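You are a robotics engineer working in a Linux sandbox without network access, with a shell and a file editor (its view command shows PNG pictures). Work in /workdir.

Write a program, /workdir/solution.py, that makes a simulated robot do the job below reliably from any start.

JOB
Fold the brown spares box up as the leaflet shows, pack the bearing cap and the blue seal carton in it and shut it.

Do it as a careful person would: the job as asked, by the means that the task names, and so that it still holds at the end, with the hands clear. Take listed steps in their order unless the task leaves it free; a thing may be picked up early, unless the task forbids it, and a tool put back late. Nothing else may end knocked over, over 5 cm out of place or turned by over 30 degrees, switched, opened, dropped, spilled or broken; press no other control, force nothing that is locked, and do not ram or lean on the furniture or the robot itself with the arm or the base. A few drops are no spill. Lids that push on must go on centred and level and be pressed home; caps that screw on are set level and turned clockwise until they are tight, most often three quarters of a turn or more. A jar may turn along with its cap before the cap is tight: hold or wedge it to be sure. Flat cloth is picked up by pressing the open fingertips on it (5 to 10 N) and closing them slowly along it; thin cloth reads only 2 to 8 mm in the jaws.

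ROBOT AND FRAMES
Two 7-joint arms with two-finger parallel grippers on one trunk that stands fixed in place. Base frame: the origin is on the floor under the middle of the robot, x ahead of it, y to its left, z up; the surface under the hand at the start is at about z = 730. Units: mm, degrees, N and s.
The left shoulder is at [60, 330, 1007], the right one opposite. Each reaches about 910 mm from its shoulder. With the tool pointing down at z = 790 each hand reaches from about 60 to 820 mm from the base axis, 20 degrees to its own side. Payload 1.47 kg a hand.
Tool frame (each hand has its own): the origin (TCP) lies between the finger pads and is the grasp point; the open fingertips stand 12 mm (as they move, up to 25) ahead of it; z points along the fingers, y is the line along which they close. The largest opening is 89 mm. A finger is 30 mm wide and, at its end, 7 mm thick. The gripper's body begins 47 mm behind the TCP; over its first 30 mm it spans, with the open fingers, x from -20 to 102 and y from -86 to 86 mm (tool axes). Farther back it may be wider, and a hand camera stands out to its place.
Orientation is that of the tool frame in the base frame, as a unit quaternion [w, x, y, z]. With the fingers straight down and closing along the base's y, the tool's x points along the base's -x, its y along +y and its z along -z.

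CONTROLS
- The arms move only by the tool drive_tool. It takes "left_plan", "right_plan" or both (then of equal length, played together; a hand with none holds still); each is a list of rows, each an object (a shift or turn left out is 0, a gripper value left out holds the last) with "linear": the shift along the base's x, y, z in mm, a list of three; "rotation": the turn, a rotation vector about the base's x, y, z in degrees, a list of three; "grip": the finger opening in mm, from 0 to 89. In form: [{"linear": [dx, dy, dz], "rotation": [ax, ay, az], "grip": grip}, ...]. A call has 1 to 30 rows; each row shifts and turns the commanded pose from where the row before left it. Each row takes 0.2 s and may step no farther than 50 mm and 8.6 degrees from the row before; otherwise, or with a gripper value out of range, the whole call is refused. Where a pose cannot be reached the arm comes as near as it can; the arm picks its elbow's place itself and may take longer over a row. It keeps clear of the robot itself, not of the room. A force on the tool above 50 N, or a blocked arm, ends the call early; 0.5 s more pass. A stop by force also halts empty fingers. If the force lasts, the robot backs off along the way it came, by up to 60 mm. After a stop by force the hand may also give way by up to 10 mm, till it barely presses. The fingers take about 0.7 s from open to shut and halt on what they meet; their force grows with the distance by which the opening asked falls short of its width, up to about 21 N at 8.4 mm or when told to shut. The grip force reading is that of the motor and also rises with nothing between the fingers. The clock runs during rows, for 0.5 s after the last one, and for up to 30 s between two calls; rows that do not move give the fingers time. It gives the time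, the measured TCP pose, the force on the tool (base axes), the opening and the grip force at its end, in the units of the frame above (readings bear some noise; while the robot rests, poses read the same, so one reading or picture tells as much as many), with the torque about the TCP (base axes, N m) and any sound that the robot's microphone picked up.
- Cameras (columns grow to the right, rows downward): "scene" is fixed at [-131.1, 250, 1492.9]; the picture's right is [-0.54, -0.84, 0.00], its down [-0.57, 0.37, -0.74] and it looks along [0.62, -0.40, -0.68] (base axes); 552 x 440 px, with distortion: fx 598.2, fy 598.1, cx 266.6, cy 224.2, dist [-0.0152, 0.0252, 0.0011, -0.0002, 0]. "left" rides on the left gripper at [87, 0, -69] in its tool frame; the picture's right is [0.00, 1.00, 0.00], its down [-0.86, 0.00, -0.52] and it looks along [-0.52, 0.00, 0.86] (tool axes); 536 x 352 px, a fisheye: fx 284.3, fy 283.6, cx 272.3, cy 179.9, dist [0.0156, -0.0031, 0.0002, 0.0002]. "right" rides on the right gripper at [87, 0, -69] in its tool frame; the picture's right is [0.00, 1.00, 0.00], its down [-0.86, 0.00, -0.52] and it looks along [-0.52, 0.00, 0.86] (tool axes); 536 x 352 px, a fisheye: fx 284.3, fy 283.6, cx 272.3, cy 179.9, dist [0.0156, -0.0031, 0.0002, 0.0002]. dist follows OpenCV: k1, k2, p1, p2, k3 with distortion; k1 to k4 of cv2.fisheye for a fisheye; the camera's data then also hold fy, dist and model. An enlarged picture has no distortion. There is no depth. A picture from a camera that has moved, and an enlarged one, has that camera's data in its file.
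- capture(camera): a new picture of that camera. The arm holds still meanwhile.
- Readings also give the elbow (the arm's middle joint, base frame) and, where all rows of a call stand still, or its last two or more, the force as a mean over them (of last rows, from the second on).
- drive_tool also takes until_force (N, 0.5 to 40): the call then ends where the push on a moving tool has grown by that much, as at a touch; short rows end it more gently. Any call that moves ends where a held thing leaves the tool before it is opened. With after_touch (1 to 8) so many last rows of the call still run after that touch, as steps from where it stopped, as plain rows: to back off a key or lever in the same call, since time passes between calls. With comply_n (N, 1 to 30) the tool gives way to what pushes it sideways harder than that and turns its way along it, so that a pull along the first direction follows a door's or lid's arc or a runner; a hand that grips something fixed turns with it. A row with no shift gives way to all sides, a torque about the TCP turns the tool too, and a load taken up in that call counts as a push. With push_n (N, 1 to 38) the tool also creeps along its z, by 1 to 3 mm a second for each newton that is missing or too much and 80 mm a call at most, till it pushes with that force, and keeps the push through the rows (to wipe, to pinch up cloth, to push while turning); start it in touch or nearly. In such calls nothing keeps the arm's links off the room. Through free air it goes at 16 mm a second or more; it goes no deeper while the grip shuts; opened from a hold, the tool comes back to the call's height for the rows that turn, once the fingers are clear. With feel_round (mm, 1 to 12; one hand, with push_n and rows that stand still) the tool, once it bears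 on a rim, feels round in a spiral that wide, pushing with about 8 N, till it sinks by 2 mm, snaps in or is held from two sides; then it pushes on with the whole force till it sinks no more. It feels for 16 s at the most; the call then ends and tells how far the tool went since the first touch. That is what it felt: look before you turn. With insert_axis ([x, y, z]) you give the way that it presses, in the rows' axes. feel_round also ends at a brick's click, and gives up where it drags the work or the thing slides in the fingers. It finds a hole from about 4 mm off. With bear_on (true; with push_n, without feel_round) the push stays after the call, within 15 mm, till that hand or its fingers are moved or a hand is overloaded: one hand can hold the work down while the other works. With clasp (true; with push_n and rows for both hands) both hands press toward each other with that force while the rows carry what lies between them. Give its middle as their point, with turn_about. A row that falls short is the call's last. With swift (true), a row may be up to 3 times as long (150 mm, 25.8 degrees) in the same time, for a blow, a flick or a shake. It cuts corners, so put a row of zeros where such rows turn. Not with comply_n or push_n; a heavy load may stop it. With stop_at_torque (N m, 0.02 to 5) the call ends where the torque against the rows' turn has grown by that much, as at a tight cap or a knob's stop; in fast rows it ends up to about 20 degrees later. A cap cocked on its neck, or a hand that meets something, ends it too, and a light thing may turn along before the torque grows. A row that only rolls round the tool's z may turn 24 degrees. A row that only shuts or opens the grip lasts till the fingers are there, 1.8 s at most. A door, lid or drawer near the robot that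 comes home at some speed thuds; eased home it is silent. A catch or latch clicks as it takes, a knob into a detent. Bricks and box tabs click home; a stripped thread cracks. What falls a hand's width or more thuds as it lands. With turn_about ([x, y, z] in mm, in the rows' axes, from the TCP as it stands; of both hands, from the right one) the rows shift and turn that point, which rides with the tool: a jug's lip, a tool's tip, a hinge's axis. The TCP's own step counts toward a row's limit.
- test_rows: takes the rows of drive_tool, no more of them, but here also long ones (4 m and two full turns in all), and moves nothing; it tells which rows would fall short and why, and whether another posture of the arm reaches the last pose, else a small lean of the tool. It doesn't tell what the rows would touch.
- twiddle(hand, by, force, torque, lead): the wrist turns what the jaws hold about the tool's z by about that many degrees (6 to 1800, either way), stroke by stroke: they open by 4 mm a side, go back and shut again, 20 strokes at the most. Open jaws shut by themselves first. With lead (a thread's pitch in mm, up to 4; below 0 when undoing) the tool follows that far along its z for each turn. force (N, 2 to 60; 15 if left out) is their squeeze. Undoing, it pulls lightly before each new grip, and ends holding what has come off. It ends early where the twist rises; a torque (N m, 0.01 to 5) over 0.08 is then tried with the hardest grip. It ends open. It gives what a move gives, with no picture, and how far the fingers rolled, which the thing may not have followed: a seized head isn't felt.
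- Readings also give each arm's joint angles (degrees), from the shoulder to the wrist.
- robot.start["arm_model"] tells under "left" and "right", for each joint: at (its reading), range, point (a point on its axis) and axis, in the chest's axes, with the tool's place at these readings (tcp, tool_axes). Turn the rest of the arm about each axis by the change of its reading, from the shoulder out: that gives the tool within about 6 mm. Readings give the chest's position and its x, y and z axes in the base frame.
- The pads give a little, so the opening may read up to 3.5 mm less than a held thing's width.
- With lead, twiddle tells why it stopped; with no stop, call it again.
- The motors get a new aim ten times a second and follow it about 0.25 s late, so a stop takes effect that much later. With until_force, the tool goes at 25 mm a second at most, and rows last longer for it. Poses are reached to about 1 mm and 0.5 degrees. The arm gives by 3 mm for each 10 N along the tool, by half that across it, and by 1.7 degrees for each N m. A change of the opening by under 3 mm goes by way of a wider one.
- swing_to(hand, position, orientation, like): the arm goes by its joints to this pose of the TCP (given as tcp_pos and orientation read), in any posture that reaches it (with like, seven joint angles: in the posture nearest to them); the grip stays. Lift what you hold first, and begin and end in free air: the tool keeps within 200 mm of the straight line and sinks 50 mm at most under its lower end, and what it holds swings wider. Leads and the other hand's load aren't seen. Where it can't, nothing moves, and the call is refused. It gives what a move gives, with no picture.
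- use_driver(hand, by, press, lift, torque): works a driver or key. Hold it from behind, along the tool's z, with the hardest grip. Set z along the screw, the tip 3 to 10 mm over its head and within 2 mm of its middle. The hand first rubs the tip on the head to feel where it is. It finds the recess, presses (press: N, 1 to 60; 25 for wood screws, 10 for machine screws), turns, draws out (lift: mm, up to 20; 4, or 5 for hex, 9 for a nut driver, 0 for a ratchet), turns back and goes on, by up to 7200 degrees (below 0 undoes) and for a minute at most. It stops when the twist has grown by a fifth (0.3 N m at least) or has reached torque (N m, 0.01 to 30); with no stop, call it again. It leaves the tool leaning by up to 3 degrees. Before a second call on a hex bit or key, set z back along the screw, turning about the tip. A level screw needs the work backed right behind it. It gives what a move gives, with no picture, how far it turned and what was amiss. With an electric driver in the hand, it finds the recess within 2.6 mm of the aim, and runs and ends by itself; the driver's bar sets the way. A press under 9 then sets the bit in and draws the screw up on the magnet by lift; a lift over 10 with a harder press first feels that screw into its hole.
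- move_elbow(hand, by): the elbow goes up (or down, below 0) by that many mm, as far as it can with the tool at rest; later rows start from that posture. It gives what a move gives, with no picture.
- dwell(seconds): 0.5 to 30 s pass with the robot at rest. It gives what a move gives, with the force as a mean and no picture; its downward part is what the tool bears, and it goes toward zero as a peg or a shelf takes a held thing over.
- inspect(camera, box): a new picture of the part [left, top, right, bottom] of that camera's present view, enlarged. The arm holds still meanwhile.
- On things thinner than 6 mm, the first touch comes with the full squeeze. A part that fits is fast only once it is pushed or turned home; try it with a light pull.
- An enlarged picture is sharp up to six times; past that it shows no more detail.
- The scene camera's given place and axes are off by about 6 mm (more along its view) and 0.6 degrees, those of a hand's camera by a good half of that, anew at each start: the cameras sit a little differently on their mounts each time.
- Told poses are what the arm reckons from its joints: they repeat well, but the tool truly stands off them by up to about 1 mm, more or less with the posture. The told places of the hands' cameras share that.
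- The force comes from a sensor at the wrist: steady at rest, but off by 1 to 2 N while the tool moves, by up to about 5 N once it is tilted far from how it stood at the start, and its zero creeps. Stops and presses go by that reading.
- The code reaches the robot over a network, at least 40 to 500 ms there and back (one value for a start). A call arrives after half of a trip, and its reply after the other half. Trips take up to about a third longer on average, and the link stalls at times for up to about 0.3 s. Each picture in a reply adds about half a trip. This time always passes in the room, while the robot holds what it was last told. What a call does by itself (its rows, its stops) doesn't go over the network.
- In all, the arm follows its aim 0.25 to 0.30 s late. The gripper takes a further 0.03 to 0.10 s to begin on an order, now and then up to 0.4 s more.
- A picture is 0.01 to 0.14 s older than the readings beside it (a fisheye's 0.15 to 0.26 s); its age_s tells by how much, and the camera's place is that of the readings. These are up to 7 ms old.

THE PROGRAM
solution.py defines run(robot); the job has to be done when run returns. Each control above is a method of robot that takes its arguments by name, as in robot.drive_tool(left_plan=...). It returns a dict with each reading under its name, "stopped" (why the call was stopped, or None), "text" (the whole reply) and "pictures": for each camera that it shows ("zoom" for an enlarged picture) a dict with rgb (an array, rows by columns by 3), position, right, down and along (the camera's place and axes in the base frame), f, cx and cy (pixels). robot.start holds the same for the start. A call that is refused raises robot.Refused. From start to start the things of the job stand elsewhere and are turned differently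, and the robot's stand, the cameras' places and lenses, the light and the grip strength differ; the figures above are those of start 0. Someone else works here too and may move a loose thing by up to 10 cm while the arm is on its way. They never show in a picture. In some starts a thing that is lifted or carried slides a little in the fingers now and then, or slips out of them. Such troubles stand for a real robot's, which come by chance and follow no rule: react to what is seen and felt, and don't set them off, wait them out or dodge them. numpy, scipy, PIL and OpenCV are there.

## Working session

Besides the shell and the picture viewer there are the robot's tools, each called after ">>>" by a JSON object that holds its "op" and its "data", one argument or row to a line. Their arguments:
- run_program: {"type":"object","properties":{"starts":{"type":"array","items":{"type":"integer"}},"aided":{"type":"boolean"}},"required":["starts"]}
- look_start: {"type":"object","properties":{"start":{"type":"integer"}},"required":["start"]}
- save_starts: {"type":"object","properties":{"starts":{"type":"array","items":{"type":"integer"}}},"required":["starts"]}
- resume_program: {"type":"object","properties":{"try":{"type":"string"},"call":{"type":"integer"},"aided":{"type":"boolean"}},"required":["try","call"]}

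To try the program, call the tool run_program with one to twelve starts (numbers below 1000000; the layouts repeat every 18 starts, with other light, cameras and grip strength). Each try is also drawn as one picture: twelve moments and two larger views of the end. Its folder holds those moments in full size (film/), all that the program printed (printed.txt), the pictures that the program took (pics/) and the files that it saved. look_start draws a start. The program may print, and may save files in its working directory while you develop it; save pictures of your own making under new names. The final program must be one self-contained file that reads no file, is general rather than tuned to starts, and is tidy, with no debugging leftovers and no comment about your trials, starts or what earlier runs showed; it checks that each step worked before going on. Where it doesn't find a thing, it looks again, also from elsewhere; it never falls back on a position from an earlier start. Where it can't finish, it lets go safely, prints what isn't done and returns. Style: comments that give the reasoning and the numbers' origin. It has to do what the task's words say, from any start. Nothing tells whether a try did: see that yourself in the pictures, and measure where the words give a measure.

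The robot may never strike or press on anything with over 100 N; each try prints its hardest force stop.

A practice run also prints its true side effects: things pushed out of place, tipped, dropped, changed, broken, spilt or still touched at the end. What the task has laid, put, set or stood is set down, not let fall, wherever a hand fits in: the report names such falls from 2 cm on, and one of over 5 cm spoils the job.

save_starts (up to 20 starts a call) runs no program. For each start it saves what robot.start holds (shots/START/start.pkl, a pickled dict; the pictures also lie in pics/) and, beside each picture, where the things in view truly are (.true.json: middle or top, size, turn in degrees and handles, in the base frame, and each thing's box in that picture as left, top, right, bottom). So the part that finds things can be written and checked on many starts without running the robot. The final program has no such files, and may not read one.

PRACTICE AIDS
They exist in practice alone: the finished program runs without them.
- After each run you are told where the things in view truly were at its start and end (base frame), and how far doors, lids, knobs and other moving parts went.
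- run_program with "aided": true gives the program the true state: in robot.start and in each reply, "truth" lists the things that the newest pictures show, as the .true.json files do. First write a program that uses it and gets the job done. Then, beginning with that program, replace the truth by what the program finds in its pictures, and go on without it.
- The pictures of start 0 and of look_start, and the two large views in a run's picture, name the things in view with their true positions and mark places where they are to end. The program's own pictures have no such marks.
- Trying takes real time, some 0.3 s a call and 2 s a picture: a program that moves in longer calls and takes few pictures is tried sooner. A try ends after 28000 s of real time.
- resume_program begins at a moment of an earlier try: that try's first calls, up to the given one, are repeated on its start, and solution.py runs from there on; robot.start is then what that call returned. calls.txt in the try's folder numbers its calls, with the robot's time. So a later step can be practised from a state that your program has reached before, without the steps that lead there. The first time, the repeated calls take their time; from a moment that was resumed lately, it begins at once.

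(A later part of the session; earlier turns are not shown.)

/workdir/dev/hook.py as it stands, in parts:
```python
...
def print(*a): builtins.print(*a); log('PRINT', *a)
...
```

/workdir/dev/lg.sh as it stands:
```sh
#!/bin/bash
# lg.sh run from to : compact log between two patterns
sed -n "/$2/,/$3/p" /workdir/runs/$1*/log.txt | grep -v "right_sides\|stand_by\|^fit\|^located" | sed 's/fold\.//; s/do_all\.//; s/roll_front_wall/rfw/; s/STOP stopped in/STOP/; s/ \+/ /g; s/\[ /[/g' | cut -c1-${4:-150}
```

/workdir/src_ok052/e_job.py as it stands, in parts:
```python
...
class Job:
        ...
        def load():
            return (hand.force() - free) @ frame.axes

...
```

```bash
cd /workdir; for r in 052_start0 052_start6 052_start13 052_start16; do echo == $r; grep "out of reach" runs/$r/log.txt | sed 's/ \+/ /g; s/\[ /[/g; s/ F .*{/ {/; s/left hand out of reach, approached as near as/OOR/; s/right hand out of reach, approached as near as/OOR/' | cut -c1-260 | head -9; done; sed -n '296,304p' runs/052_start0/joints.txt; python3 -c "
import pickle
m=pickle.load(open('shots/0/start.pkl','rb'))['arm_model']['left']; print(m['range'])"
```

```text
== 052_start0
300 589s pack.hover l [-9.5 38.7 73. ] {'left hand out of reach, approached as far as the arm can': 'row 8 (row 8: joint 1, 7 at its end (1 is at the shoulder); short by 17.0 mm and 0.0 degrees)'} [175 -65 -102 95 -65 76 175]
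301 590s pack_all.pack l [-8.9 40.5 73.6] {'left hand out of reach, approached as far as the arm can': 'row 1 (row 1: joint 1, 7 at its end (1 is at the shoulder); short by 1.0 mm and 4.0 degrees)'} [175 -63 -103 96 -64 75 176]
306 596s find.hover l [-13.1 38.9 148.1] {'left hand out of reach, approached as far as the arm can': 'row 1 (row 1: joint 1, 7 at its end (1 is at the shoulder); short by 4.0 mm and 2.0 degrees)'} [175 -69 -89 92 -71 91 173]
324 622s pack.hover l [-15.7 31.5 72.9] {'left hand out of reach, approached as far as the arm can': 'row 3 (row 3: joint 1 at its end (1 is at the shoulder); short by 3.0 mm and 8.0 degrees)'} [175 -76 -92 94 -76 87 12]
329 631s find.rise l [-14.6 32. 110.8] {'left hand out of reach, approached as far as the arm can': 'row 1 (row 1: joint 1 at its end (1 is at the shoulder); short by 19.0 mm and 0.0 degrees)'} [175 -70 -93 93 -70 86 16]
330 633s find.hover l [-69.7 7.5 175.8] {'left hand out of reach, approached as far as the arm can': 'row 8 (row 8: joint 1 at its end (1 is at the shoulder); short by 11.0 mm and 7.0 degrees)'} [175 -54 -92 110 -80 78 85]
341 648s pack.hover l [0.2 43.6 81. ] {'left hand out of reach, approached as far as the arm can': 'row 9 (row 9: joint 1 at its end (1 is at the shoulder); short by 13.0 mm and 7.0 degrees)'} [175 -79 -90 90 -77 92 7]
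362 679s pack.hover l [-14.8 33.1 72.5] {'left hand out of reach, approached as far as the arm can': 'row 1 (row 1: joint 1 at its end (1 is at the shoulder); short by 3.0 mm and 3.0 degrees)'} [176 -81 -88 94 -81 92 21]
367 687s find.rise l [-13. 34.9 111.4] {'left hand out of reach, approached as far as the arm can': 'row 1 (row 1: joint 1 at its end (1 is at the shoulder); short by 18.0 mm and 0.0 degrees)'} [175 -70 -93 93 -70 87 24]
== 052_start6
313 644s pack.hover l [-26.2 25.6 72.6] {'left hand out of reach, approached as far as the arm can': 'row 12 (row 12: joint 1 at its end (1 is at the shoulder); short by 12.0 mm and 4.0 degrees)'} [175 -78 -90 95 -78 89 170]
318 653s find.rise l [-24.5 26.8 111.1] {'left hand out of reach, approached as far as the arm can': 'row 1 (row 1: joint 1 at its end (1 is at the shoulder); short by 19.0 mm and 0.0 degrees)'} [175 -70 -92 94 -70 86 172]
319 654s find.hover l [-27.5 27.8 126.2] {'left hand out of reach, approached as far as the arm can': 'row 1 (row 1: joint 1 at its end (1 is at the shoulder); short by 6.0 mm and 4.0 degrees)'} [175 -70 -91 94 -72 88 171]
== 052_start13
260 499s pack.hover l [-14.3 9.7 72.2] {'left hand out of reach, approached as far as the arm can': 'row 17 (row 17: joint 1 at its end (1 is at the shoulder); short by 3.0 mm and 1.0 degrees)'} [175 -79 -90 88 -79 90 171]
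264 506s pack.rise l [-12.7 11.1 100. ] {'left hand out of reach, approached as far as the arm can': 'row 3 (row 3: joint 1, 7 at its end (1 is at the shoulder); short by 11.0 mm and 0.0 degrees)'} [175 -77 -89 88 -78 91 173]
265 507s find.rise l [-9.9 12.1 120.8] {'left hand out of reach, approached as far as the arm can': 'row 1 (row 1: joint 1 at its end (1 is at the shoulder); short by 10.0 mm and 0.0 degrees)'} [175 -70 -93 87 -70 88 172]
266 509s find.hover l [-11.2 13.2 134. ] {'left hand out of reach, approached as far as the arm can': 'row 1 (row 1: joint 1 at its end (1 is at the shoulder); short by 8.0 mm and 7.0 degrees)'} [175 -70 -93 87 -70 88 171]
275 520s find.hover l [218.4 79.5 133.6] {'left hand out of reach, approached as far as the arm can': 'row 9 (row 9: the arm is stretched; short by 9.0 mm and 0.0 degrees)'} [35 72 -38 23 36 90 111]
297 550s pack.hover l [33.1 21.1 73.2] {'left hand out of reach, approached as far as the arm can': 'row 7 (row 7: joint 1 at its end (1 is at the shoulder); short by 31.0 mm and 7.0 degrees)'} [175 -78 -92 82 -78 89 168]
301 557s pack.rise l [33.7 22.2 94.3] {'left hand out of reach, approached as far as the arm can': 'row 3 (row 3: joint 1 at its end (1 is at the shoulder); short by 20.0 mm and 0.0 degrees)'} [175 -76 -93 82 -76 90 168]
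302 558s find.rise l [34.4 23.4 108.1] {'left hand out of reach, approached as far as the arm can': 'row 1 (row 1: joint 1 at its end (1 is at the shoulder); short by 26.0 mm and 0.0 degrees)'} [175 -75 -92 81 -75 91 168]
303 558s find.hover l [34.6 23.5 118.3] {'left hand out of reach, approached as far as the arm can': 'row 1 (row 1: joint 1 at its end (1 is at the shoulder); short by 7.0 mm and 7.0 degrees)'} [176 -74 -92 81 -75 91 167]
== 052_start16
296 drive_tool l [ 145  -42 -119  114  -47   53  138]
297 drive_tool l [ 148  -46 -123  114  -51   50  140]
298 drive_tool l [ 148  -46 -123  114  -51   50  140]
299 drive_tool l [ 142  -39 -115  114  -44   56  136]
300 drive_tool l [ 175  -65 -102   95  -65   76  175]
301 drive_tool l [ 175  -63 -103   96  -64   75  176]
302 drive_tool l [ 175  -64 -104   96  -64   74  176]
303 drive_tool l [ 175  -64 -104   96  -64   74  176]
304 drive_tool l [ 175  -60 -101   94  -60   78  174]
[[-175.0, 175.0], [-116.0, 118.0], [-175.0, 175.0], [-3.0, 181.0], [-175.0, 175.0], [-95.0, 178.0], [-175.0, 175.0]]
```

```bash
cd /workdir; for r in 052_start16 ; do sed -n "/===== ('pack_all/,/===== ('shut_lid/p" runs/$r/log.txt | sed 's/ \+/ /g; s/\[ /[/g; s/pack_all\.//; s/ o \[[^]]*\]//' | cut -c1-120 | grep -v "stand_by\|^located"; done
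```

```text
===== ('pack_all', (), ()) call 232 [506.5 -31.5 -2.9] Ls=90 Rs=90 LF=90 RF=90 LB=88 RB=87 fw=90 wt=81 iw=98 bw=37 lid=1
233 502s let_go.rise l [4.2 18.7 11.3] F [0.1 0.2 -0.1] g0.0 | bw=35 | [3. -3.2 -0.6]
234 504s let_go.rise l [2.9 18.9 109.8] F [0.4 0.5 -0.4] g0.0 | | [3. -3.2 -0.6]
236 508s locate.hover l [-0.7 110.5 149.6] F [0.1 -0.1 -0.5] g0.0 | Rw=91 | [3. -3.3 -0.7]
239 513s find.hover l [-147.6 325.7 214.4] F [0.2 -0.5 0.1] g88.4 | | [-0.5 0.4 -0. ]
item bearing cap [402.6 304.7 29.7] err [0.4 0. -0.3]
242 517s pack.hover l [-115.6 327.7 97.1] F [0.1 0.1 0. ] g88.4 | | [-0.5 0.4 -0. ]
item bearing cap [400.7 303.4 29.7] err [2.8 0.3 -0.3]
245 520s pack l [-117.2 326.1 41.3] F [0.4 -0.1 0. ] g48.4 | | [-0.5 0.4 -0. ]
246 522s pack l [-117.2 326.3 7.2] F [0. -0.2 -0.4] g48.4 | | [-0.5 0.4 -0. ]
247 524s pack.grip l [-117.2 326.5 5.4] F [0.2 -0.1 0. ] g0.0 | | [-0.5 0.4 -0. ]
PRINT Trying again: the bearing cap is not between the fingers
248 526s get_clear.rise l [-116.8 326.6 129.7] F [0.1 0. -0.3] g0.0 | | [-0.5 0.4 -0. ]
250 529s swing.hover l [-0.2 230.4 229.8] F [-0.1 -0.2 -0.1] g0.0 | | [-0.5 0.3 -0.1]
251 531s locate.hover l [0.2 110.8 149.3] F [0.1 0. -0.3] g0.0 | | [-0.5 0.3 -0.1]
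254 536s find.hover l [-140.3 323.1 214.4] F [-0.5 -0.6 0.1] g88.8 | | [-0.2 0.5 -0.4]
item bearing cap [387.1 389.5 19.2] err [0.1 -2.6 0.2]
257 540s pack.hover l [-134.5 412.3 96.8] F [0.2 0. 0. ] g88.8 | | [-0.2 0.5 -0.4]
item bearing cap [385.7 386.2 18.4] err [2.5 0. -0.6]
260 544s pack l [-136.5 409.2 40.8] F [0.1 0. 0. ] g48.0 | | [-0.2 0.5 -0.4]
261 546s pack l [-136.3 408.8 6.8] F [0.1 0.1 0. ] g48.0 | | [-0.2 0.5 -0.4]
262 548s pack.grip l [-136.4 408.8 5. ] F [0.2 -0.2 0.1] g24.1 | | [-0.2 0.5 -0.4]
263 550s pack l [-136.6 409.2 73.4] F [-0.1 -0.1 -1.1] g24.1 | | [-0.2 0.5 -0.4]
264 553s pack.hover l [-34.8 -9.6 71.7] F [0.1 0.3 -1.1] g24.1 | | [-0.1 0.4 -0.2]
265 555s pack l [-35.3 -9.9 32.7] F [0.1 -0.4 -1.1] g24.1 | | [-0.1 0.4 -0.2]
266 558s pack.touch l [-35.2 -10.2 9.8] F [0. -0.3 0.1] g24.1 | | [-0.1 0.4 -0.2] T
267 560s pack.grip l [-35.3 -10.1 10.8] F [0.1 0.1 -0.2] g39.6 | | [-0.1 0.4 -0.2]
268 561s pack.rise l [-35.3 -9.8 110.4] F [0.2 0.1 -0.3] g39.6 | | [-0.1 0.4 -0.2]
269 562s find.rise l [-35.5 -9.2 130.6] F [0.3 0.2 0.3] g39.6 | | [-0.1 0.4 -0.2]
270 566s find.hover l [-97.4 -12.7 216.3] F [0.3 0. 0.2] g88.8 | | [-0.1 0.5 -0.1]
item bearing cap [468.1 -32.5 87.3] err [-0.5 0. 0.3]
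275 575s locate.hover l [0. 110.2 149.5] F [0.1 0.2 -0.2] g0.0 | | [-0.2 0.3 -0.2]
278 580s find.hover l [20.4 246.9 213.8] F [0. -0.3 0.2] g88.4 | | [-0. 0.6 -0.1]
item seal carton [596.8 217.1 -53.1] err [-0.4 -0.7 -0.1]
281 584s pack.hover l [82.6 247.7 96.9] F [0.2 0.1 -0.3] g88.4 | | [-0.3 0.7 -0.4]
item seal carton [591.7 213.6 37.7] err [-0.1 5.5 0.7]
284 588s pack l [77. 245. 44.3] F [0.2 0. 0.1] g68.4 | | [-0.1 0.5 -0.2]
285 591s pack l [76.7 244. 9.9] F [-0. 0.2 -0.1] g68.4 | | [-0.1 0.5 -0.2]
286 593s pack.grip l [76.7 244.3 5.5] F [0.2 -0.1 -0.1] g44.5 | | [-0.1 0.5 -0.2]
287 594s pack l [77. 244.1 73.6] F [0.2 0. -0.3] g44.5 | | [-0.1 0.5 -0.2]
288 597s pack.hover l [28.3 -7.5 73.5] F [0. 0. -0.2] g0.0 | | [-0. 0.6 -0.1] STOP stopped in row 7 (left hand): the hel
PRINT Trying again: an item slipped out of the fingers
289 598s get_clear.rise l [28.7 -6.2 128.8] F [0.3 0.3 0.1] g0.0 | | [-0. 0.6 -0.1]
290 600s locate.hover l [-0.4 109.9 149. ] F [0. -0.3 0. ] g0.0 | | [-0.1 0.5 -0.2]
293 604s find.hover l [16.2 243.2 214.7] F [0.5 0.1 0. ] g88.8 | | [-0.6 0.3 -0.1]
item seal carton [572.1 121.6 -33.7] err [0. 1.7 -0.7]
296 608s pack.hover l [63.1 153.5 96.8] F [0.2 0. 0.2] g88.8 | | [-0.7 0.2 -0.1]
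item seal carton [568.9 125.8 -33.7] err [5. -0.2 -0.7]
299 612s pack l [59.8 157.4 45. ] F [0.6 -0.1 -0.1] g68.8 | | [-0.7 0.2 -0.1]
300 614s pack l [59.7 157.5 10.2] F [0.1 -0.4 0.1] g68.8 | | [-0.7 0.2 -0.1]
301 616s pack.grip l [59.7 157.4 5.9] F [0.4 -0.1 0.2] g44.5 | | [-0.7 0.2 -0.1]
302 618s pack l [59.5 157. 74. ] F [0.1 0.1 -0.5] g44.5 | | [-0.7 0.2 -0.1]
303 622s pack.hover l [30.8 -8.6 74.2] F [0.4 0.5 -0.3] g44.5 | | [-0.6 0.3 -0.1]
304 624s pack l [30.8 -8.5 34.1] F [0.4 0.2 -0.4] g44.5 | | [-0.6 0.3 -0.1]
305 628s pack.touch l [30.8 -9. 9.2] F [0.3 0. 0.1] g44.5 | | [-0.6 0.3 -0.1] T
306 629s pack.grip l [30.8 -9. 11.9] F [0.2 0.3 0. ] g61.2 | | [-0.6 0.3 -0.1]
307 631s pack.rise l [30.4 -8.8 114.3] F [0.1 0.4 0.2] g61.2 | | [-0.6 0.3 -0.1]
308 633s find.rise l [30.4 -9.6 133.6] F [0.4 0. 0. ] g61.2 | | [-0.6 0.3 -0.1]
309 636s find.hover l [-33. -12.9 214.8] F [0.3 -0.3 -0.1] g88.8 | | [-0.7 0.4 -0. ]
item seal carton [534.5 -32.1 -2.9] err [-0.9 0.4 0.1]
===== ('shut_lid', (), ()) call 311 [503. -27.9 -2.4] Ls=90 Rs=90 LF=90 RF=90 LB=88 RB=87 fw=90 wt=81 iw=98 bw=35 lid=12
```

```bash
cd /workdir; for r in 052_start13 ; do sed -n "/===== ('shut_lid/,/END/p" runs/$r/log.txt | sed 's/ \+/ /g; s/\[ /[/g; s/do_all\.//' | cut -c1-150 | grep -v "^located"; done; for r in 052_start0 052_start6 052_start13 052_start16; do echo $r; grep "^located" runs/$r/log.txt | sed 's/.*err//; s/ \+/ /g' | tr '\n' ' '; echo; grep "=====" runs/$r/log.txt | tail -1; grep -c "heard" runs/$r/log.txt;  grep "heard" runs/$r/log.txt | sed 's/ F .*{/ {/' | cut -c1-120; done
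```

```text
===== ('shut_lid', (), ()) call 305 [488.9 -115.3 8.3] Ls=90 Rs=89 LF=90 RF=90 LB=88 RB=84 fw=90 wt=81 iw=98 bw=35 lid=12 Lw=92 Rw=93 fl=78
306 561s locate.rise l [34.3 23.3 122.4] F [-0.3 0.8 0.2] g88.7 o [0 0 0] | | [0. -0.5 -0.3]
307 562s stand_by.rise l [36.4 24.2 133.2] F [-0.5 0.8 0.5] g88.7 o [0 0 0] | | [0. -0.5 -0.3] {'left hand out of reach, approached as far as the arm 
308 564s stand_by.hover l [69.6 243.5 128. ] F [-0.6 1.3 1.1] g0.0 o [0 0 0] | | [0.2 -0.4 -0.2]
309 566s stand_by.swing l [-0.1 229.7 229.8] F [-0.4 0.8 0.1] g0.0 o [0 0 0] | | [0. -0.5 -0.3]
310 568s locate.hover l [0. 111. 150.7] F [-0.3 0.8 0.2] g0.0 o [0 0 0] | | [0.2 -0.4 -0.2]
313 571s shut_lid l [-0.4 88. 60.9] F [-0.3 1.3 0.8] g0.0 o [0 0 0] | | [0.3 -0.5 -0.2]
314 572s bear_down.touch l [-0.1 88.7 52.4] F [-0.4 1.6 1.1] g0.0 o [0 0 0] | | [0.3 -0.5 -0.2] T
315 574s shut_lid.bear_down l [0. 87.7 52. ] F [-3. 3.9 12.2] g0.0 o [0 0 0] | RF=91 | [0.1 -0.3 -0.2]
316 576s shut_lid.bear_down l [0. 88.2 52. ] F [-0.2 1.5 12.2] g0.0 o [0 0 0] | RF=90 | [0.1 -0.3 -0.2]
317 580s shut_lid.hover r [0.6 -309.6 229.3] F [0.8 0.6 -0.4] g0.0 o [0 1 12] | | [0.1 -0.3 -0.2]
318 583s shut_lid r [-0.2 -100.3 189.7] F [0.3 -0.2 0. ] g0.0 o [0 1 12] | bw=74 lid=20 | [0.1 -0.3 -0.2]
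319 585s shut_lid r [0.1 -20.7 147.6] F [0.2 -0.8 0.9] g0.0 o [0 2 12] | bw=90 lid=36 | [0.1 -0.3 -0.2]
320 586s shut_lid r [-0.2 -6.2 127.4] F [0.8 -0.5 1. ] g0.0 o [0 2 12] | lid=48 | [0.1 -0.3 -0.2]
321 587s shut_lid.rise l [-1.4 90.3 67.5] F [-0.4 1.2 0.6] g0.0 o [0 -1 1] | | [0.1 -0.3 -0.2]
322 588s shut_lid l [-0.3 124.1 62.5] F [-0.5 1.6 0.4] g0.0 o [0 -1 0] | RB=90 | [0.2 -0.5 -0.1]
323 590s shut_lid r [-0.4 17. 89.4] F [0.4 -0.8 1. ] g0.0 o [-1 1 1] | lid=70 | [0.4 -1.3 -0. ]
324 592s shut_lid l [-0.7 84.5 63.3] F [-0.4 2.5 0.8] g0.0 o [0 0 2] | fl=110 | [0.2 -1.3 -0.1]
325 593s shut_lid r [-0.2 20. 78.3] F [0.2 -2.2 3.7] g0.0 o [0 4 1] | lid=76 fl=114 | [0.2 -1.3 -0.1]
326 594s shut_lid l [-0.7 114.2 63.1] F [-0.4 1.5 0.7] g0.0 o [0 0 1] | lid=77 fl=97 | [0.2 -1.3 -0.1]
327 595s stand_by.rise l [-0.9 114.2 129.5] F [-0.7 1.5 0.7] g0.0 o [0 0 1] | | [0.2 -1.3 -0.1]
328 597s stand_by.hover l [0. 230. 229.4] F [-0.6 1.1 0.3] g0.0 o [0 0 1] | | [0.2 -1.3 -0.1]
329 598s shut_lid r [-0.4 23.5 60.6] F [0.5 -0.4 1. ] g0.0 o [0 1 0] | lid=86 fl=94 | [0.2 -1.3 -0.1]
330 599s shut_lid r [-0.3 24. 52.9] F [0.6 0.7 1.5] g0.0 o [0 1 0] | lid=90 fl=90 | [0.2 -1.3 -0.1]
331 603s shut_lid.wait r [-0.3 23.9 52.8] F [0.2 0.7 1.4] g0.0 o [0 1 0] | | [0.2 -1.3 -0.1]
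332 604s shut_lid r [-0.3 16. 91.5] F [0.5 0.2 0. ] g0.0 o [0 1 0] | bw=87 fl=89 | [0.4 -1.3 -0. ]
333 605s shut_lid.rise r [-0.5 16.1 129.8] F [-0.1 0.2 -0.4] g0.0 o [-1 1 0] | | [0.4 -1.3 -0. ]
334 611s shut_lid.wait r [-0.4 16.1 129.9] F [0.4 0.6 -0.3] g0.0 o [0 1 0] | | [0.4 -1.3 -0. ]
335 614s stand_by.hover r [-1. -340. 229.1] F [0.1 0.1 0. ] g0.0 o [-1 1 0] | | [0.4 -1.3 -0. ]
PRINT The box is folded, packed and shut.
END Ls=90 Rs=89 LF=90 RF=90 LB=88 RB=90 fw=90 wt=81 iw=98 bw=87 lid=90 Lw=92 Rw=93 fl=89
052_start0
 [-0.4 0.3 -0. ]  [-0.8 0.5 0. ]  [-0.7 0.2 -0.1]  [-1. 0.5 0.1]  [-1.1 0.1 0. ]  [-1.1 0.5 -0. ]  [-0.9 0.3 0.1]  [ 0.2 0.6 -0.2]  [-0.5 0.3 -0. ]  [-0.2 -0. -0. ]  [-0.7 0.1 0.1]  [-1.4 0.3 0.1]  [-1.3 0. -0.1]  [-1.3 0.9 -0. ]  [-1.3 2.5 0.1]  [-1.2 0.5 0. ]  [-0.6 0.5 0. ]  [-1.1 0.5 0.1]  [-1.2 0.5 0.1] 
===== ('shut_lid', (), ()) call 419 [ 452.3 -146.9 5.9] Ls=90 Rs=89 LF=90 RF=90 LB=89 RB=85 fw=90 wt=81 iw=98 bw=34 lid=12 Lw=92 Rw=93 fl=79
1
166 330s roll_front_wall.touch l [ 0.5 76.6 53.3] {'heard': 'click, click'}
052_start6
 [-0.7 0.4 -0.1]  [-1.2 0.3 0. ]  [-0.6 0.6 -0. ]  [-1.2 0.5 0.1]  [-1. 0.6 0. ]  [-1.6 -0. -0.2]  [-1.8 -0.4 -0.1]  [-0.8 0.7 -0. ]  [-1.5 0.5 0.1]  [-0.7 0.4 -0.1]  [-0. 0.3 -0.2]  [-0.2 0.7 0. ]  [-1.7 -0. -0.3]  [-1.5 -0.5 -0.6]  [-1.9 -0.2 -0.3] 
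===== ('shut_lid', (), ()) call 346 [ 454.6 -140.7 6.2] Ls=90 Rs=89 LF=90 RF=90 LB=89 RB=86 fw=90 wt=81 iw=98 bw=34 lid=12 Lw=93 Rw=93 fl=79
1
183 384s roll_front_wall.touch l [ 1.2 77.4 53.6] {'heard': 'click, click'}
052_start13
 [-0.3 -0.8 -0.1]  [-0. -0.9 -0.1]  [-0.1 -1.1 -0.2]  [-0.7 -0.6 0.3]  [ 0.6 -0.3 -0.1]  [-0.2 -0.8 -0.1]  [ 0.4 -0.4 -0.2]  [ 0.3 -0.9 -0.2]  [ 0.4 -0.9 -0.2]  [-0.2 -0.9 -0.1]  [ 0.1 -0.2 -0.1]  [-0.1 -0.4 -0.3]  [ 0.4 -0.4 -0.1] 
===== ('shut_lid', (), ()) call 305 [ 488.9 -115.3 8.3] Ls=90 Rs=89 LF=90 RF=90 LB=88 RB=84 fw=90 wt=81 iw=98 bw=35 lid=12 Lw=92 Rw=93 fl=78
1
145 281s roll_front_wall.touch l [-0.1 76.9 53.1] {'heard': 'click, click'}
052_start16
 [-0.6 0.2 0.1]  [-0.9 0.6 0.2]  [-1.3 0.6 0.1]  [-0.7 0.1 -0. ]  [-0.2 -0.4 -0.2]  [-0.4 0.5 -0.1]  [-0.7 0.6 -0.1]  [-0. 0.9 -0.2]  [-0.9 0.3 0. ]  [-0.5 0.3 -0.1]  [-0.2 0.3 -0.2]  [-0.1 0.5 -0.2]  [-0.7 0.2 -0.1]  [-0.5 0.1 -0.2] 
===== ('shut_lid', (), ()) call 311 [503. -27.9 -2.4] Ls=90 Rs=90 LF=90 RF=90 LB=88 RB=87 fw=90 wt=81 iw=98 bw=35 lid=12 Lw=93 Rw=91 fl=79
1
148 322s roll_front_wall.touch l [ 1.1 77.1 53.7] {'heard': 'click, click'}
```

```bash
cd /workdir; for r in 052_start0 052_start6 052_start13 052_start16; do echo $r; grep "fold_ears.wait\|right_sides" runs/$r/log.txt | sed 's/ \+/ /g; s/\[ /[/g; s/roll_front_wall\.//; s/ o \[[^]]*\]//; s/ g0.0//' | cut -c1-110 | grep -v " 100\.\| 99\.\| 98\.\| 101\."; done; dev/lg.sh 052_start13 "make_ready', 'front" "make_ready', 'flap" 150
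```

```text
052_start0
98 195s fold_ears.wait r [-70.2 -59.6 14.3] F [0.6 -0.3 0.1] | Rs=81 RB=151 | [-0.9 0.5 0.2]
102 208s fold_ears.wait r [76.1 -51.6 14.5] F [-0.3 -0.6 -0.2] | LB=158 | [-0.9 0.5 0.1]
119 240s fold_ears.wait l [-70.5 59.4 14.2] F [-0.3 0.2 0.2] | | [-1.1 0.1 0. ]
123 252s fold_ears.wait l [75.8 52.7 14.4] F [-1.2 0. 0.3] | Ls=83 | [-1.1 0.1 0. ]
131 264s right_sides l [146.6 60.4 38.8] F [0. -0.2 0.4] | | [-1. 0.6 -0.1]
132 266s right_sides l [132. 61. 38.1] F [-0.6 -0.2 0.2] | Ls=90 | [-1. 0.6 -0.1]
134 270s right_sides l [-146.3 60.8 38.2] F [-0.4 0. 0.1] | | [-1. 0.6 -0.1]
135 272s right_sides l [-132.5 60.9 37.9] F [-0.5 0. -0.3] | Rs=85 | [-1. 0.6 -0.1]
052_start6
117 242s fold_ears.wait r [-69.9 -59.1 13.6] F [0.6 -0.3 0.6] | | [-1. 0.5 0.1]
121 256s fold_ears.wait r [76.3 -50.9 13.3] F [-0.5 0. 0.1] | | [-1. 0.5 -0. ]
142 298s fold_ears.wait l [-71.1 59.5 14.8] F [0.6 0.3 0.6] | | [-1.6 -0. -0.2]
146 310s fold_ears.wait l [75.5 52.9 15. ] F [-0.2 0.1 0.8] | Ls=81 LF=154 | [-1.6 -0. -0.2]
152 320s right_sides l [147.3 60.7 38.9] F [0.3 0.2 0.8] | | [-1.8 -0.4 -0.2]
153 322s right_sides l [132.9 60.2 38.8] F [-0. 0.1 0.6] | Ls=88 | [-1.8 -0.4 -0.2]
155 327s right_sides l [-146.4 60.4 38.4] F [0.2 0.3 0.7] | | [-1.8 -0.4 -0.1]
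156 328s right_sides l [-132.5 60.4 38.4] F [0.4 0.3 0.3] | Rs=83 | [-1.8 -0.4 -0.1]
052_start13
78 151s fold_ears.wait r [-70.7 -59.2 13.4] F [0.7 0.2 0.2] | | [-0.1 -1.1 -0.2]
82 163s fold_ears.wait r [75.1 -52.1 13.8] F [-0.6 0.3 0. ] | Ls=81 RF=-14 | [-0.1 -1.1 -0.2]
102 198s fold_ears.wait l [-70.9 58.4 14.5] F [0.4 0.2 0.2] | | [-0.7 -0.6 0.3]
106 210s fold_ears.wait l [75.7 51.6 14.3] F [-0.6 0.3 0.3] | Ls=82 LF=156 | [-0.7 -0.6 0.3]
112 218s right_sides l [147.1 59.5 39.2] F [0. 0.3 0.4] | | [0.6 -0.3 -0.1]
113 220s right_sides l [132.7 59.8 38. ] F [-0.1 0.2 0.3] | Ls=89 | [0.6 -0.3 -0.1]
115 225s right_sides l [-146.1 58.8 37.8] F [-0.3 -0.1 0.3] | | [0.6 -0.3 -0.1]
116 227s right_sides l [-131.6 59.2 38. ] F [-0.1 0.1 0.3] | Rs=83 | [0.6 -0.3 -0.1]
052_start16
80 174s fold_ears.wait r [-70.7 -59.7 14. ] F [1.1 0.2 0.6] | | [-1.3 0.5 0.1]
84 187s fold_ears.wait r [74.7 -52.8 14.2] F [-0.4 -0.4 -0.1] | Ls=82 LB=155 | [-1.3 0.6 0.1]
104 228s fold_ears.wait l [-70.9 58.7 14.4] F [0.2 0.4 0. ] | Rs=83 | [-0.7 0.1 -0. ]
108 241s fold_ears.wait l [74.6 51.7 13.7] F [-0.7 0. 0.4] | Ls=81 LF=156 | [-0.7 0.1 -0. ]
114 252s right_sides l [147. 59.6 37.9] F [-0.2 -0.2 0.1] | | [-0.2 -0.4 -0.2]
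115 254s right_sides l [132.2 59. 37.7] F [-0.1 -0. 0.2] | Ls=88 | [-0.2 -0.4 -0.2]
117 259s right_sides l [-146.8 59.7 38.7] F [-0. 0.1 -0.3] | | [-0.2 -0.4 -0.2]
118 261s right_sides l [-132.8 59.6 38.9] F [0.2 0.1 0.1] | Rs=88 | [-0.2 -0.4 -0.2]
===== ('make_ready', 'front', 44) call 107 [505. -161.3 9.2] Ls=81 Rs=78 LF=88 RF=86 LB=88 RB=84
108 213s locate.rise l [64.8 106.9 109.8] F [0.2 0.5 0.3] g0.0 o [1 1 28] | | [-0.7 -0.6 0.3]
109 214s locate.hover l [-0.5 108.9 150.3] F [-0.9 -0.7 0.7] g0.0 o [1 1 28] | | [-0.7 -0.6 0.3]
118 231s scoop.swing l [3.5 149.4 105.3] F [-0.2 0.2 0.3] g0.0 o [1 1 28] | | [0.8 -0.3 -0.1]
119 232s rfw.scoop l [3. 149.7 11.9] F [-0.6 -0.2 0.5] g74.8 o [1 1 28] | | [0.8 -0.3 -0.1]
120 234s scoop.touch l [3. 149.5 5.9] F [-0.1 0.2 0.9] g74.8 o [1 1 28] | | [0.8 -0.3 -0.1] T
121 235s rfw.scoop l [2.7 164.9 6.7] F [-0.2 -0.1 0.3] g74.8 o [1 0 28] | | [0.8 -0.3 -0.1]
122 236s scoop.touch l [3.2 164.9 3.1] F [-0.8 -0.1 1.4] g74.8 o [1 0 28] | | [0.8 -0.3 -0.1] T
123 238s rfw.scoop l [3.1 156.6 2.7] F [-1.4 8.4 4.2] g76.8 o [2 0 27] | | [0.8 -0.3 -0.1]
124 239s rfw.scoop l [3.1 156.6 2.7] F [-1.7 8.7 4.3] g76.8 o [1 0 28] | | [0.8 -0.3 -0.1]
125 246s rfw.scoop l [-1. 140.5 52.6] F [0.8 6.3 1.4] g76.0 o [1 0 28] | fw=16 wt=13 iw=12 | [0.5 0.4 -0. ]
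126 248s rfw.scoop l [-0.3 123.8 67. ] F [0.4 3.6 0.8] g75.7 o [1 0 29] | fw=32 wt=11 iw=10 | [0.5 0.4 -0. ]
127 251s rfw l [0.1 65.1 91.3] F [-0.3 1.7 0.6] g34.3 o [1 0 28] | Rs=82 LF=90 RF=89 fw=88 wt=7 iw=6 | [0.5 0.4 -0. ]
128 252s rfw l [0.7 37.1 70. ] F [-0.6 1.4 6.1] g29.6 o [1 0 28] | Rs=83 LF=94 RF=97 fw=91 wt=52 iw=13 | [0.5 0.4 -0. ]
129 256s rfw l [-0.1 157.6 118.8] F [-0. 0.5 0.8] g0.0 o [1 0 28] | Ls=88 LF=88 RF=86 fw=47 wt=23 iw=2 | [0.5 0.4 -0. ]
130 259s rfw l [-0.2 94.2 79.7] F [-0.4 1.7 0.6] g0.0 o [1 0 28] | Rs=82 LF=89 RF=88 fw=79 wt=29 iw=3 | [0.5 0.4 -0. ]
131 260s rfw l [0.6 70.1 67.2] F [-0.5 4.2 4.1] g0.0 o [1 0 28] | LF=94 RF=96 fw=91 wt=48 iw=8 | [0.5 0.4 -0. ]
132 261s rfw l [1.7 61. 56. ] F [-0.6 6.1 12.6] g0.0 o [1 0 28] | Rs=84 LF=109 RF=99 wt=60 iw=29 | [0.4 0.6 0.1]
133 262s rfw l [2.1 43.7 50.6] F [0.2 3. 8.2] g0.0 o [1 0 28] | LF=105 RF=98 wt=57 iw=41 | [0.4 0.6 0.1]
134 264s rfw l [0.5 42.6 61.6] F [-0.5 1. 2.5] g0.0 o [1 0 28] | LF=94 RF=95 wt=53 iw=30 | [0.4 0.6 0.1]
135 268s rfw l [0.4 67.1 50.2] F [1.1 1.2 2.7] g52.4 o [1 -1 28] | Rs=83 LF=89 RF=90 fw=86 wt=56 iw=32 | [0.4 0.6 0.1]
136 269s rfw l [0.1 66.7 33.7] F [1.3 -0.7 3.9] g48.5 o [0 -1 28] | Rs=87 fw=87 wt=74 iw=39 | [0.5 0.4 -0. ]
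137 271s rfw l [-0.2 73.4 21.8] F [-0.7 0.7 5.2] g30.4 o [1 -1 28] | Ls=90 Rs=90 LF=90 fw=89 wt=97 iw=47 | [0.5 0.4 -0. ]
138 272s rfw l [0.3 79.7 10.8] F [0.4 -4.6 7. ] g17.7 o [1 0 29] | LB=87 wt=78 iw=92 | [0.7 0.4 -0.1]
139 273s rfw l [0.3 81.2 10.7] F [1.1 -4.4 6.2] g15.1 o [1 0 29] | Rs=89 wt=73 iw=99 | [0.7 0.4 -0.1]
140 274s rfw.grip l [0.3 81.4 10.6] F [1.2 -4.1 6.5] g14.8 o [1 0 29] | wt=72 iw=100 | [0.7 0.4 -0.1]
141 276s rfw l [0. 84.1 10.5] F [3. -6.7 3.3] g9.2 o [0 0 29] | fw=90 wt=71 iw=109 | [0.6 -0.1 -0. ]
142 277s rfw.grip l [0. 84.2 10.5] F [2.8 -7. 2.9] g9.2 o [0 0 29] | | [0.6 -0.1 -0. ]
143 278s rfw l [-0.4 82.9 69.8] F [-0.1 0.3 0. ] g26.4 o [1 0 29] | wt=75 iw=104 | [0.7 -0.1 -0.1]
144 279s rfw l [0. 77.8 61.1] F [-0.2 0.5 0.2] g0.0 o [1 0 29] | | [0.7 -0.1 -0.1]
145 281s rfw.touch l [-0.1 76.9 53.1] F [-1.6 2.1 7. ] g0.0 o [1 0 28] | wt=81 iw=98 | [0.7 -0.1 -0.1] {'heard': 'click, click'}
146 282s rfw.wait l [-0.1 76.9 53. ] F [-1.6 2. 7.2] g0.0 o [1 0 28] | | [0.6 -0.1 -0. ]
147 284s rfw.rise l [-0.2 77.9 106.4] F [-0.3 0.4 0.2] g0.0 o [1 -1 28] | | [0.6 -0.1 -0. ]
===== ('make_ready', 'flap', -15) call 147 [506.2 -160.8 8.8] Ls=90 Rs=89 LF=90 RF=90 LB=87 RB=84 fw=90 wt=81 iw=98
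```

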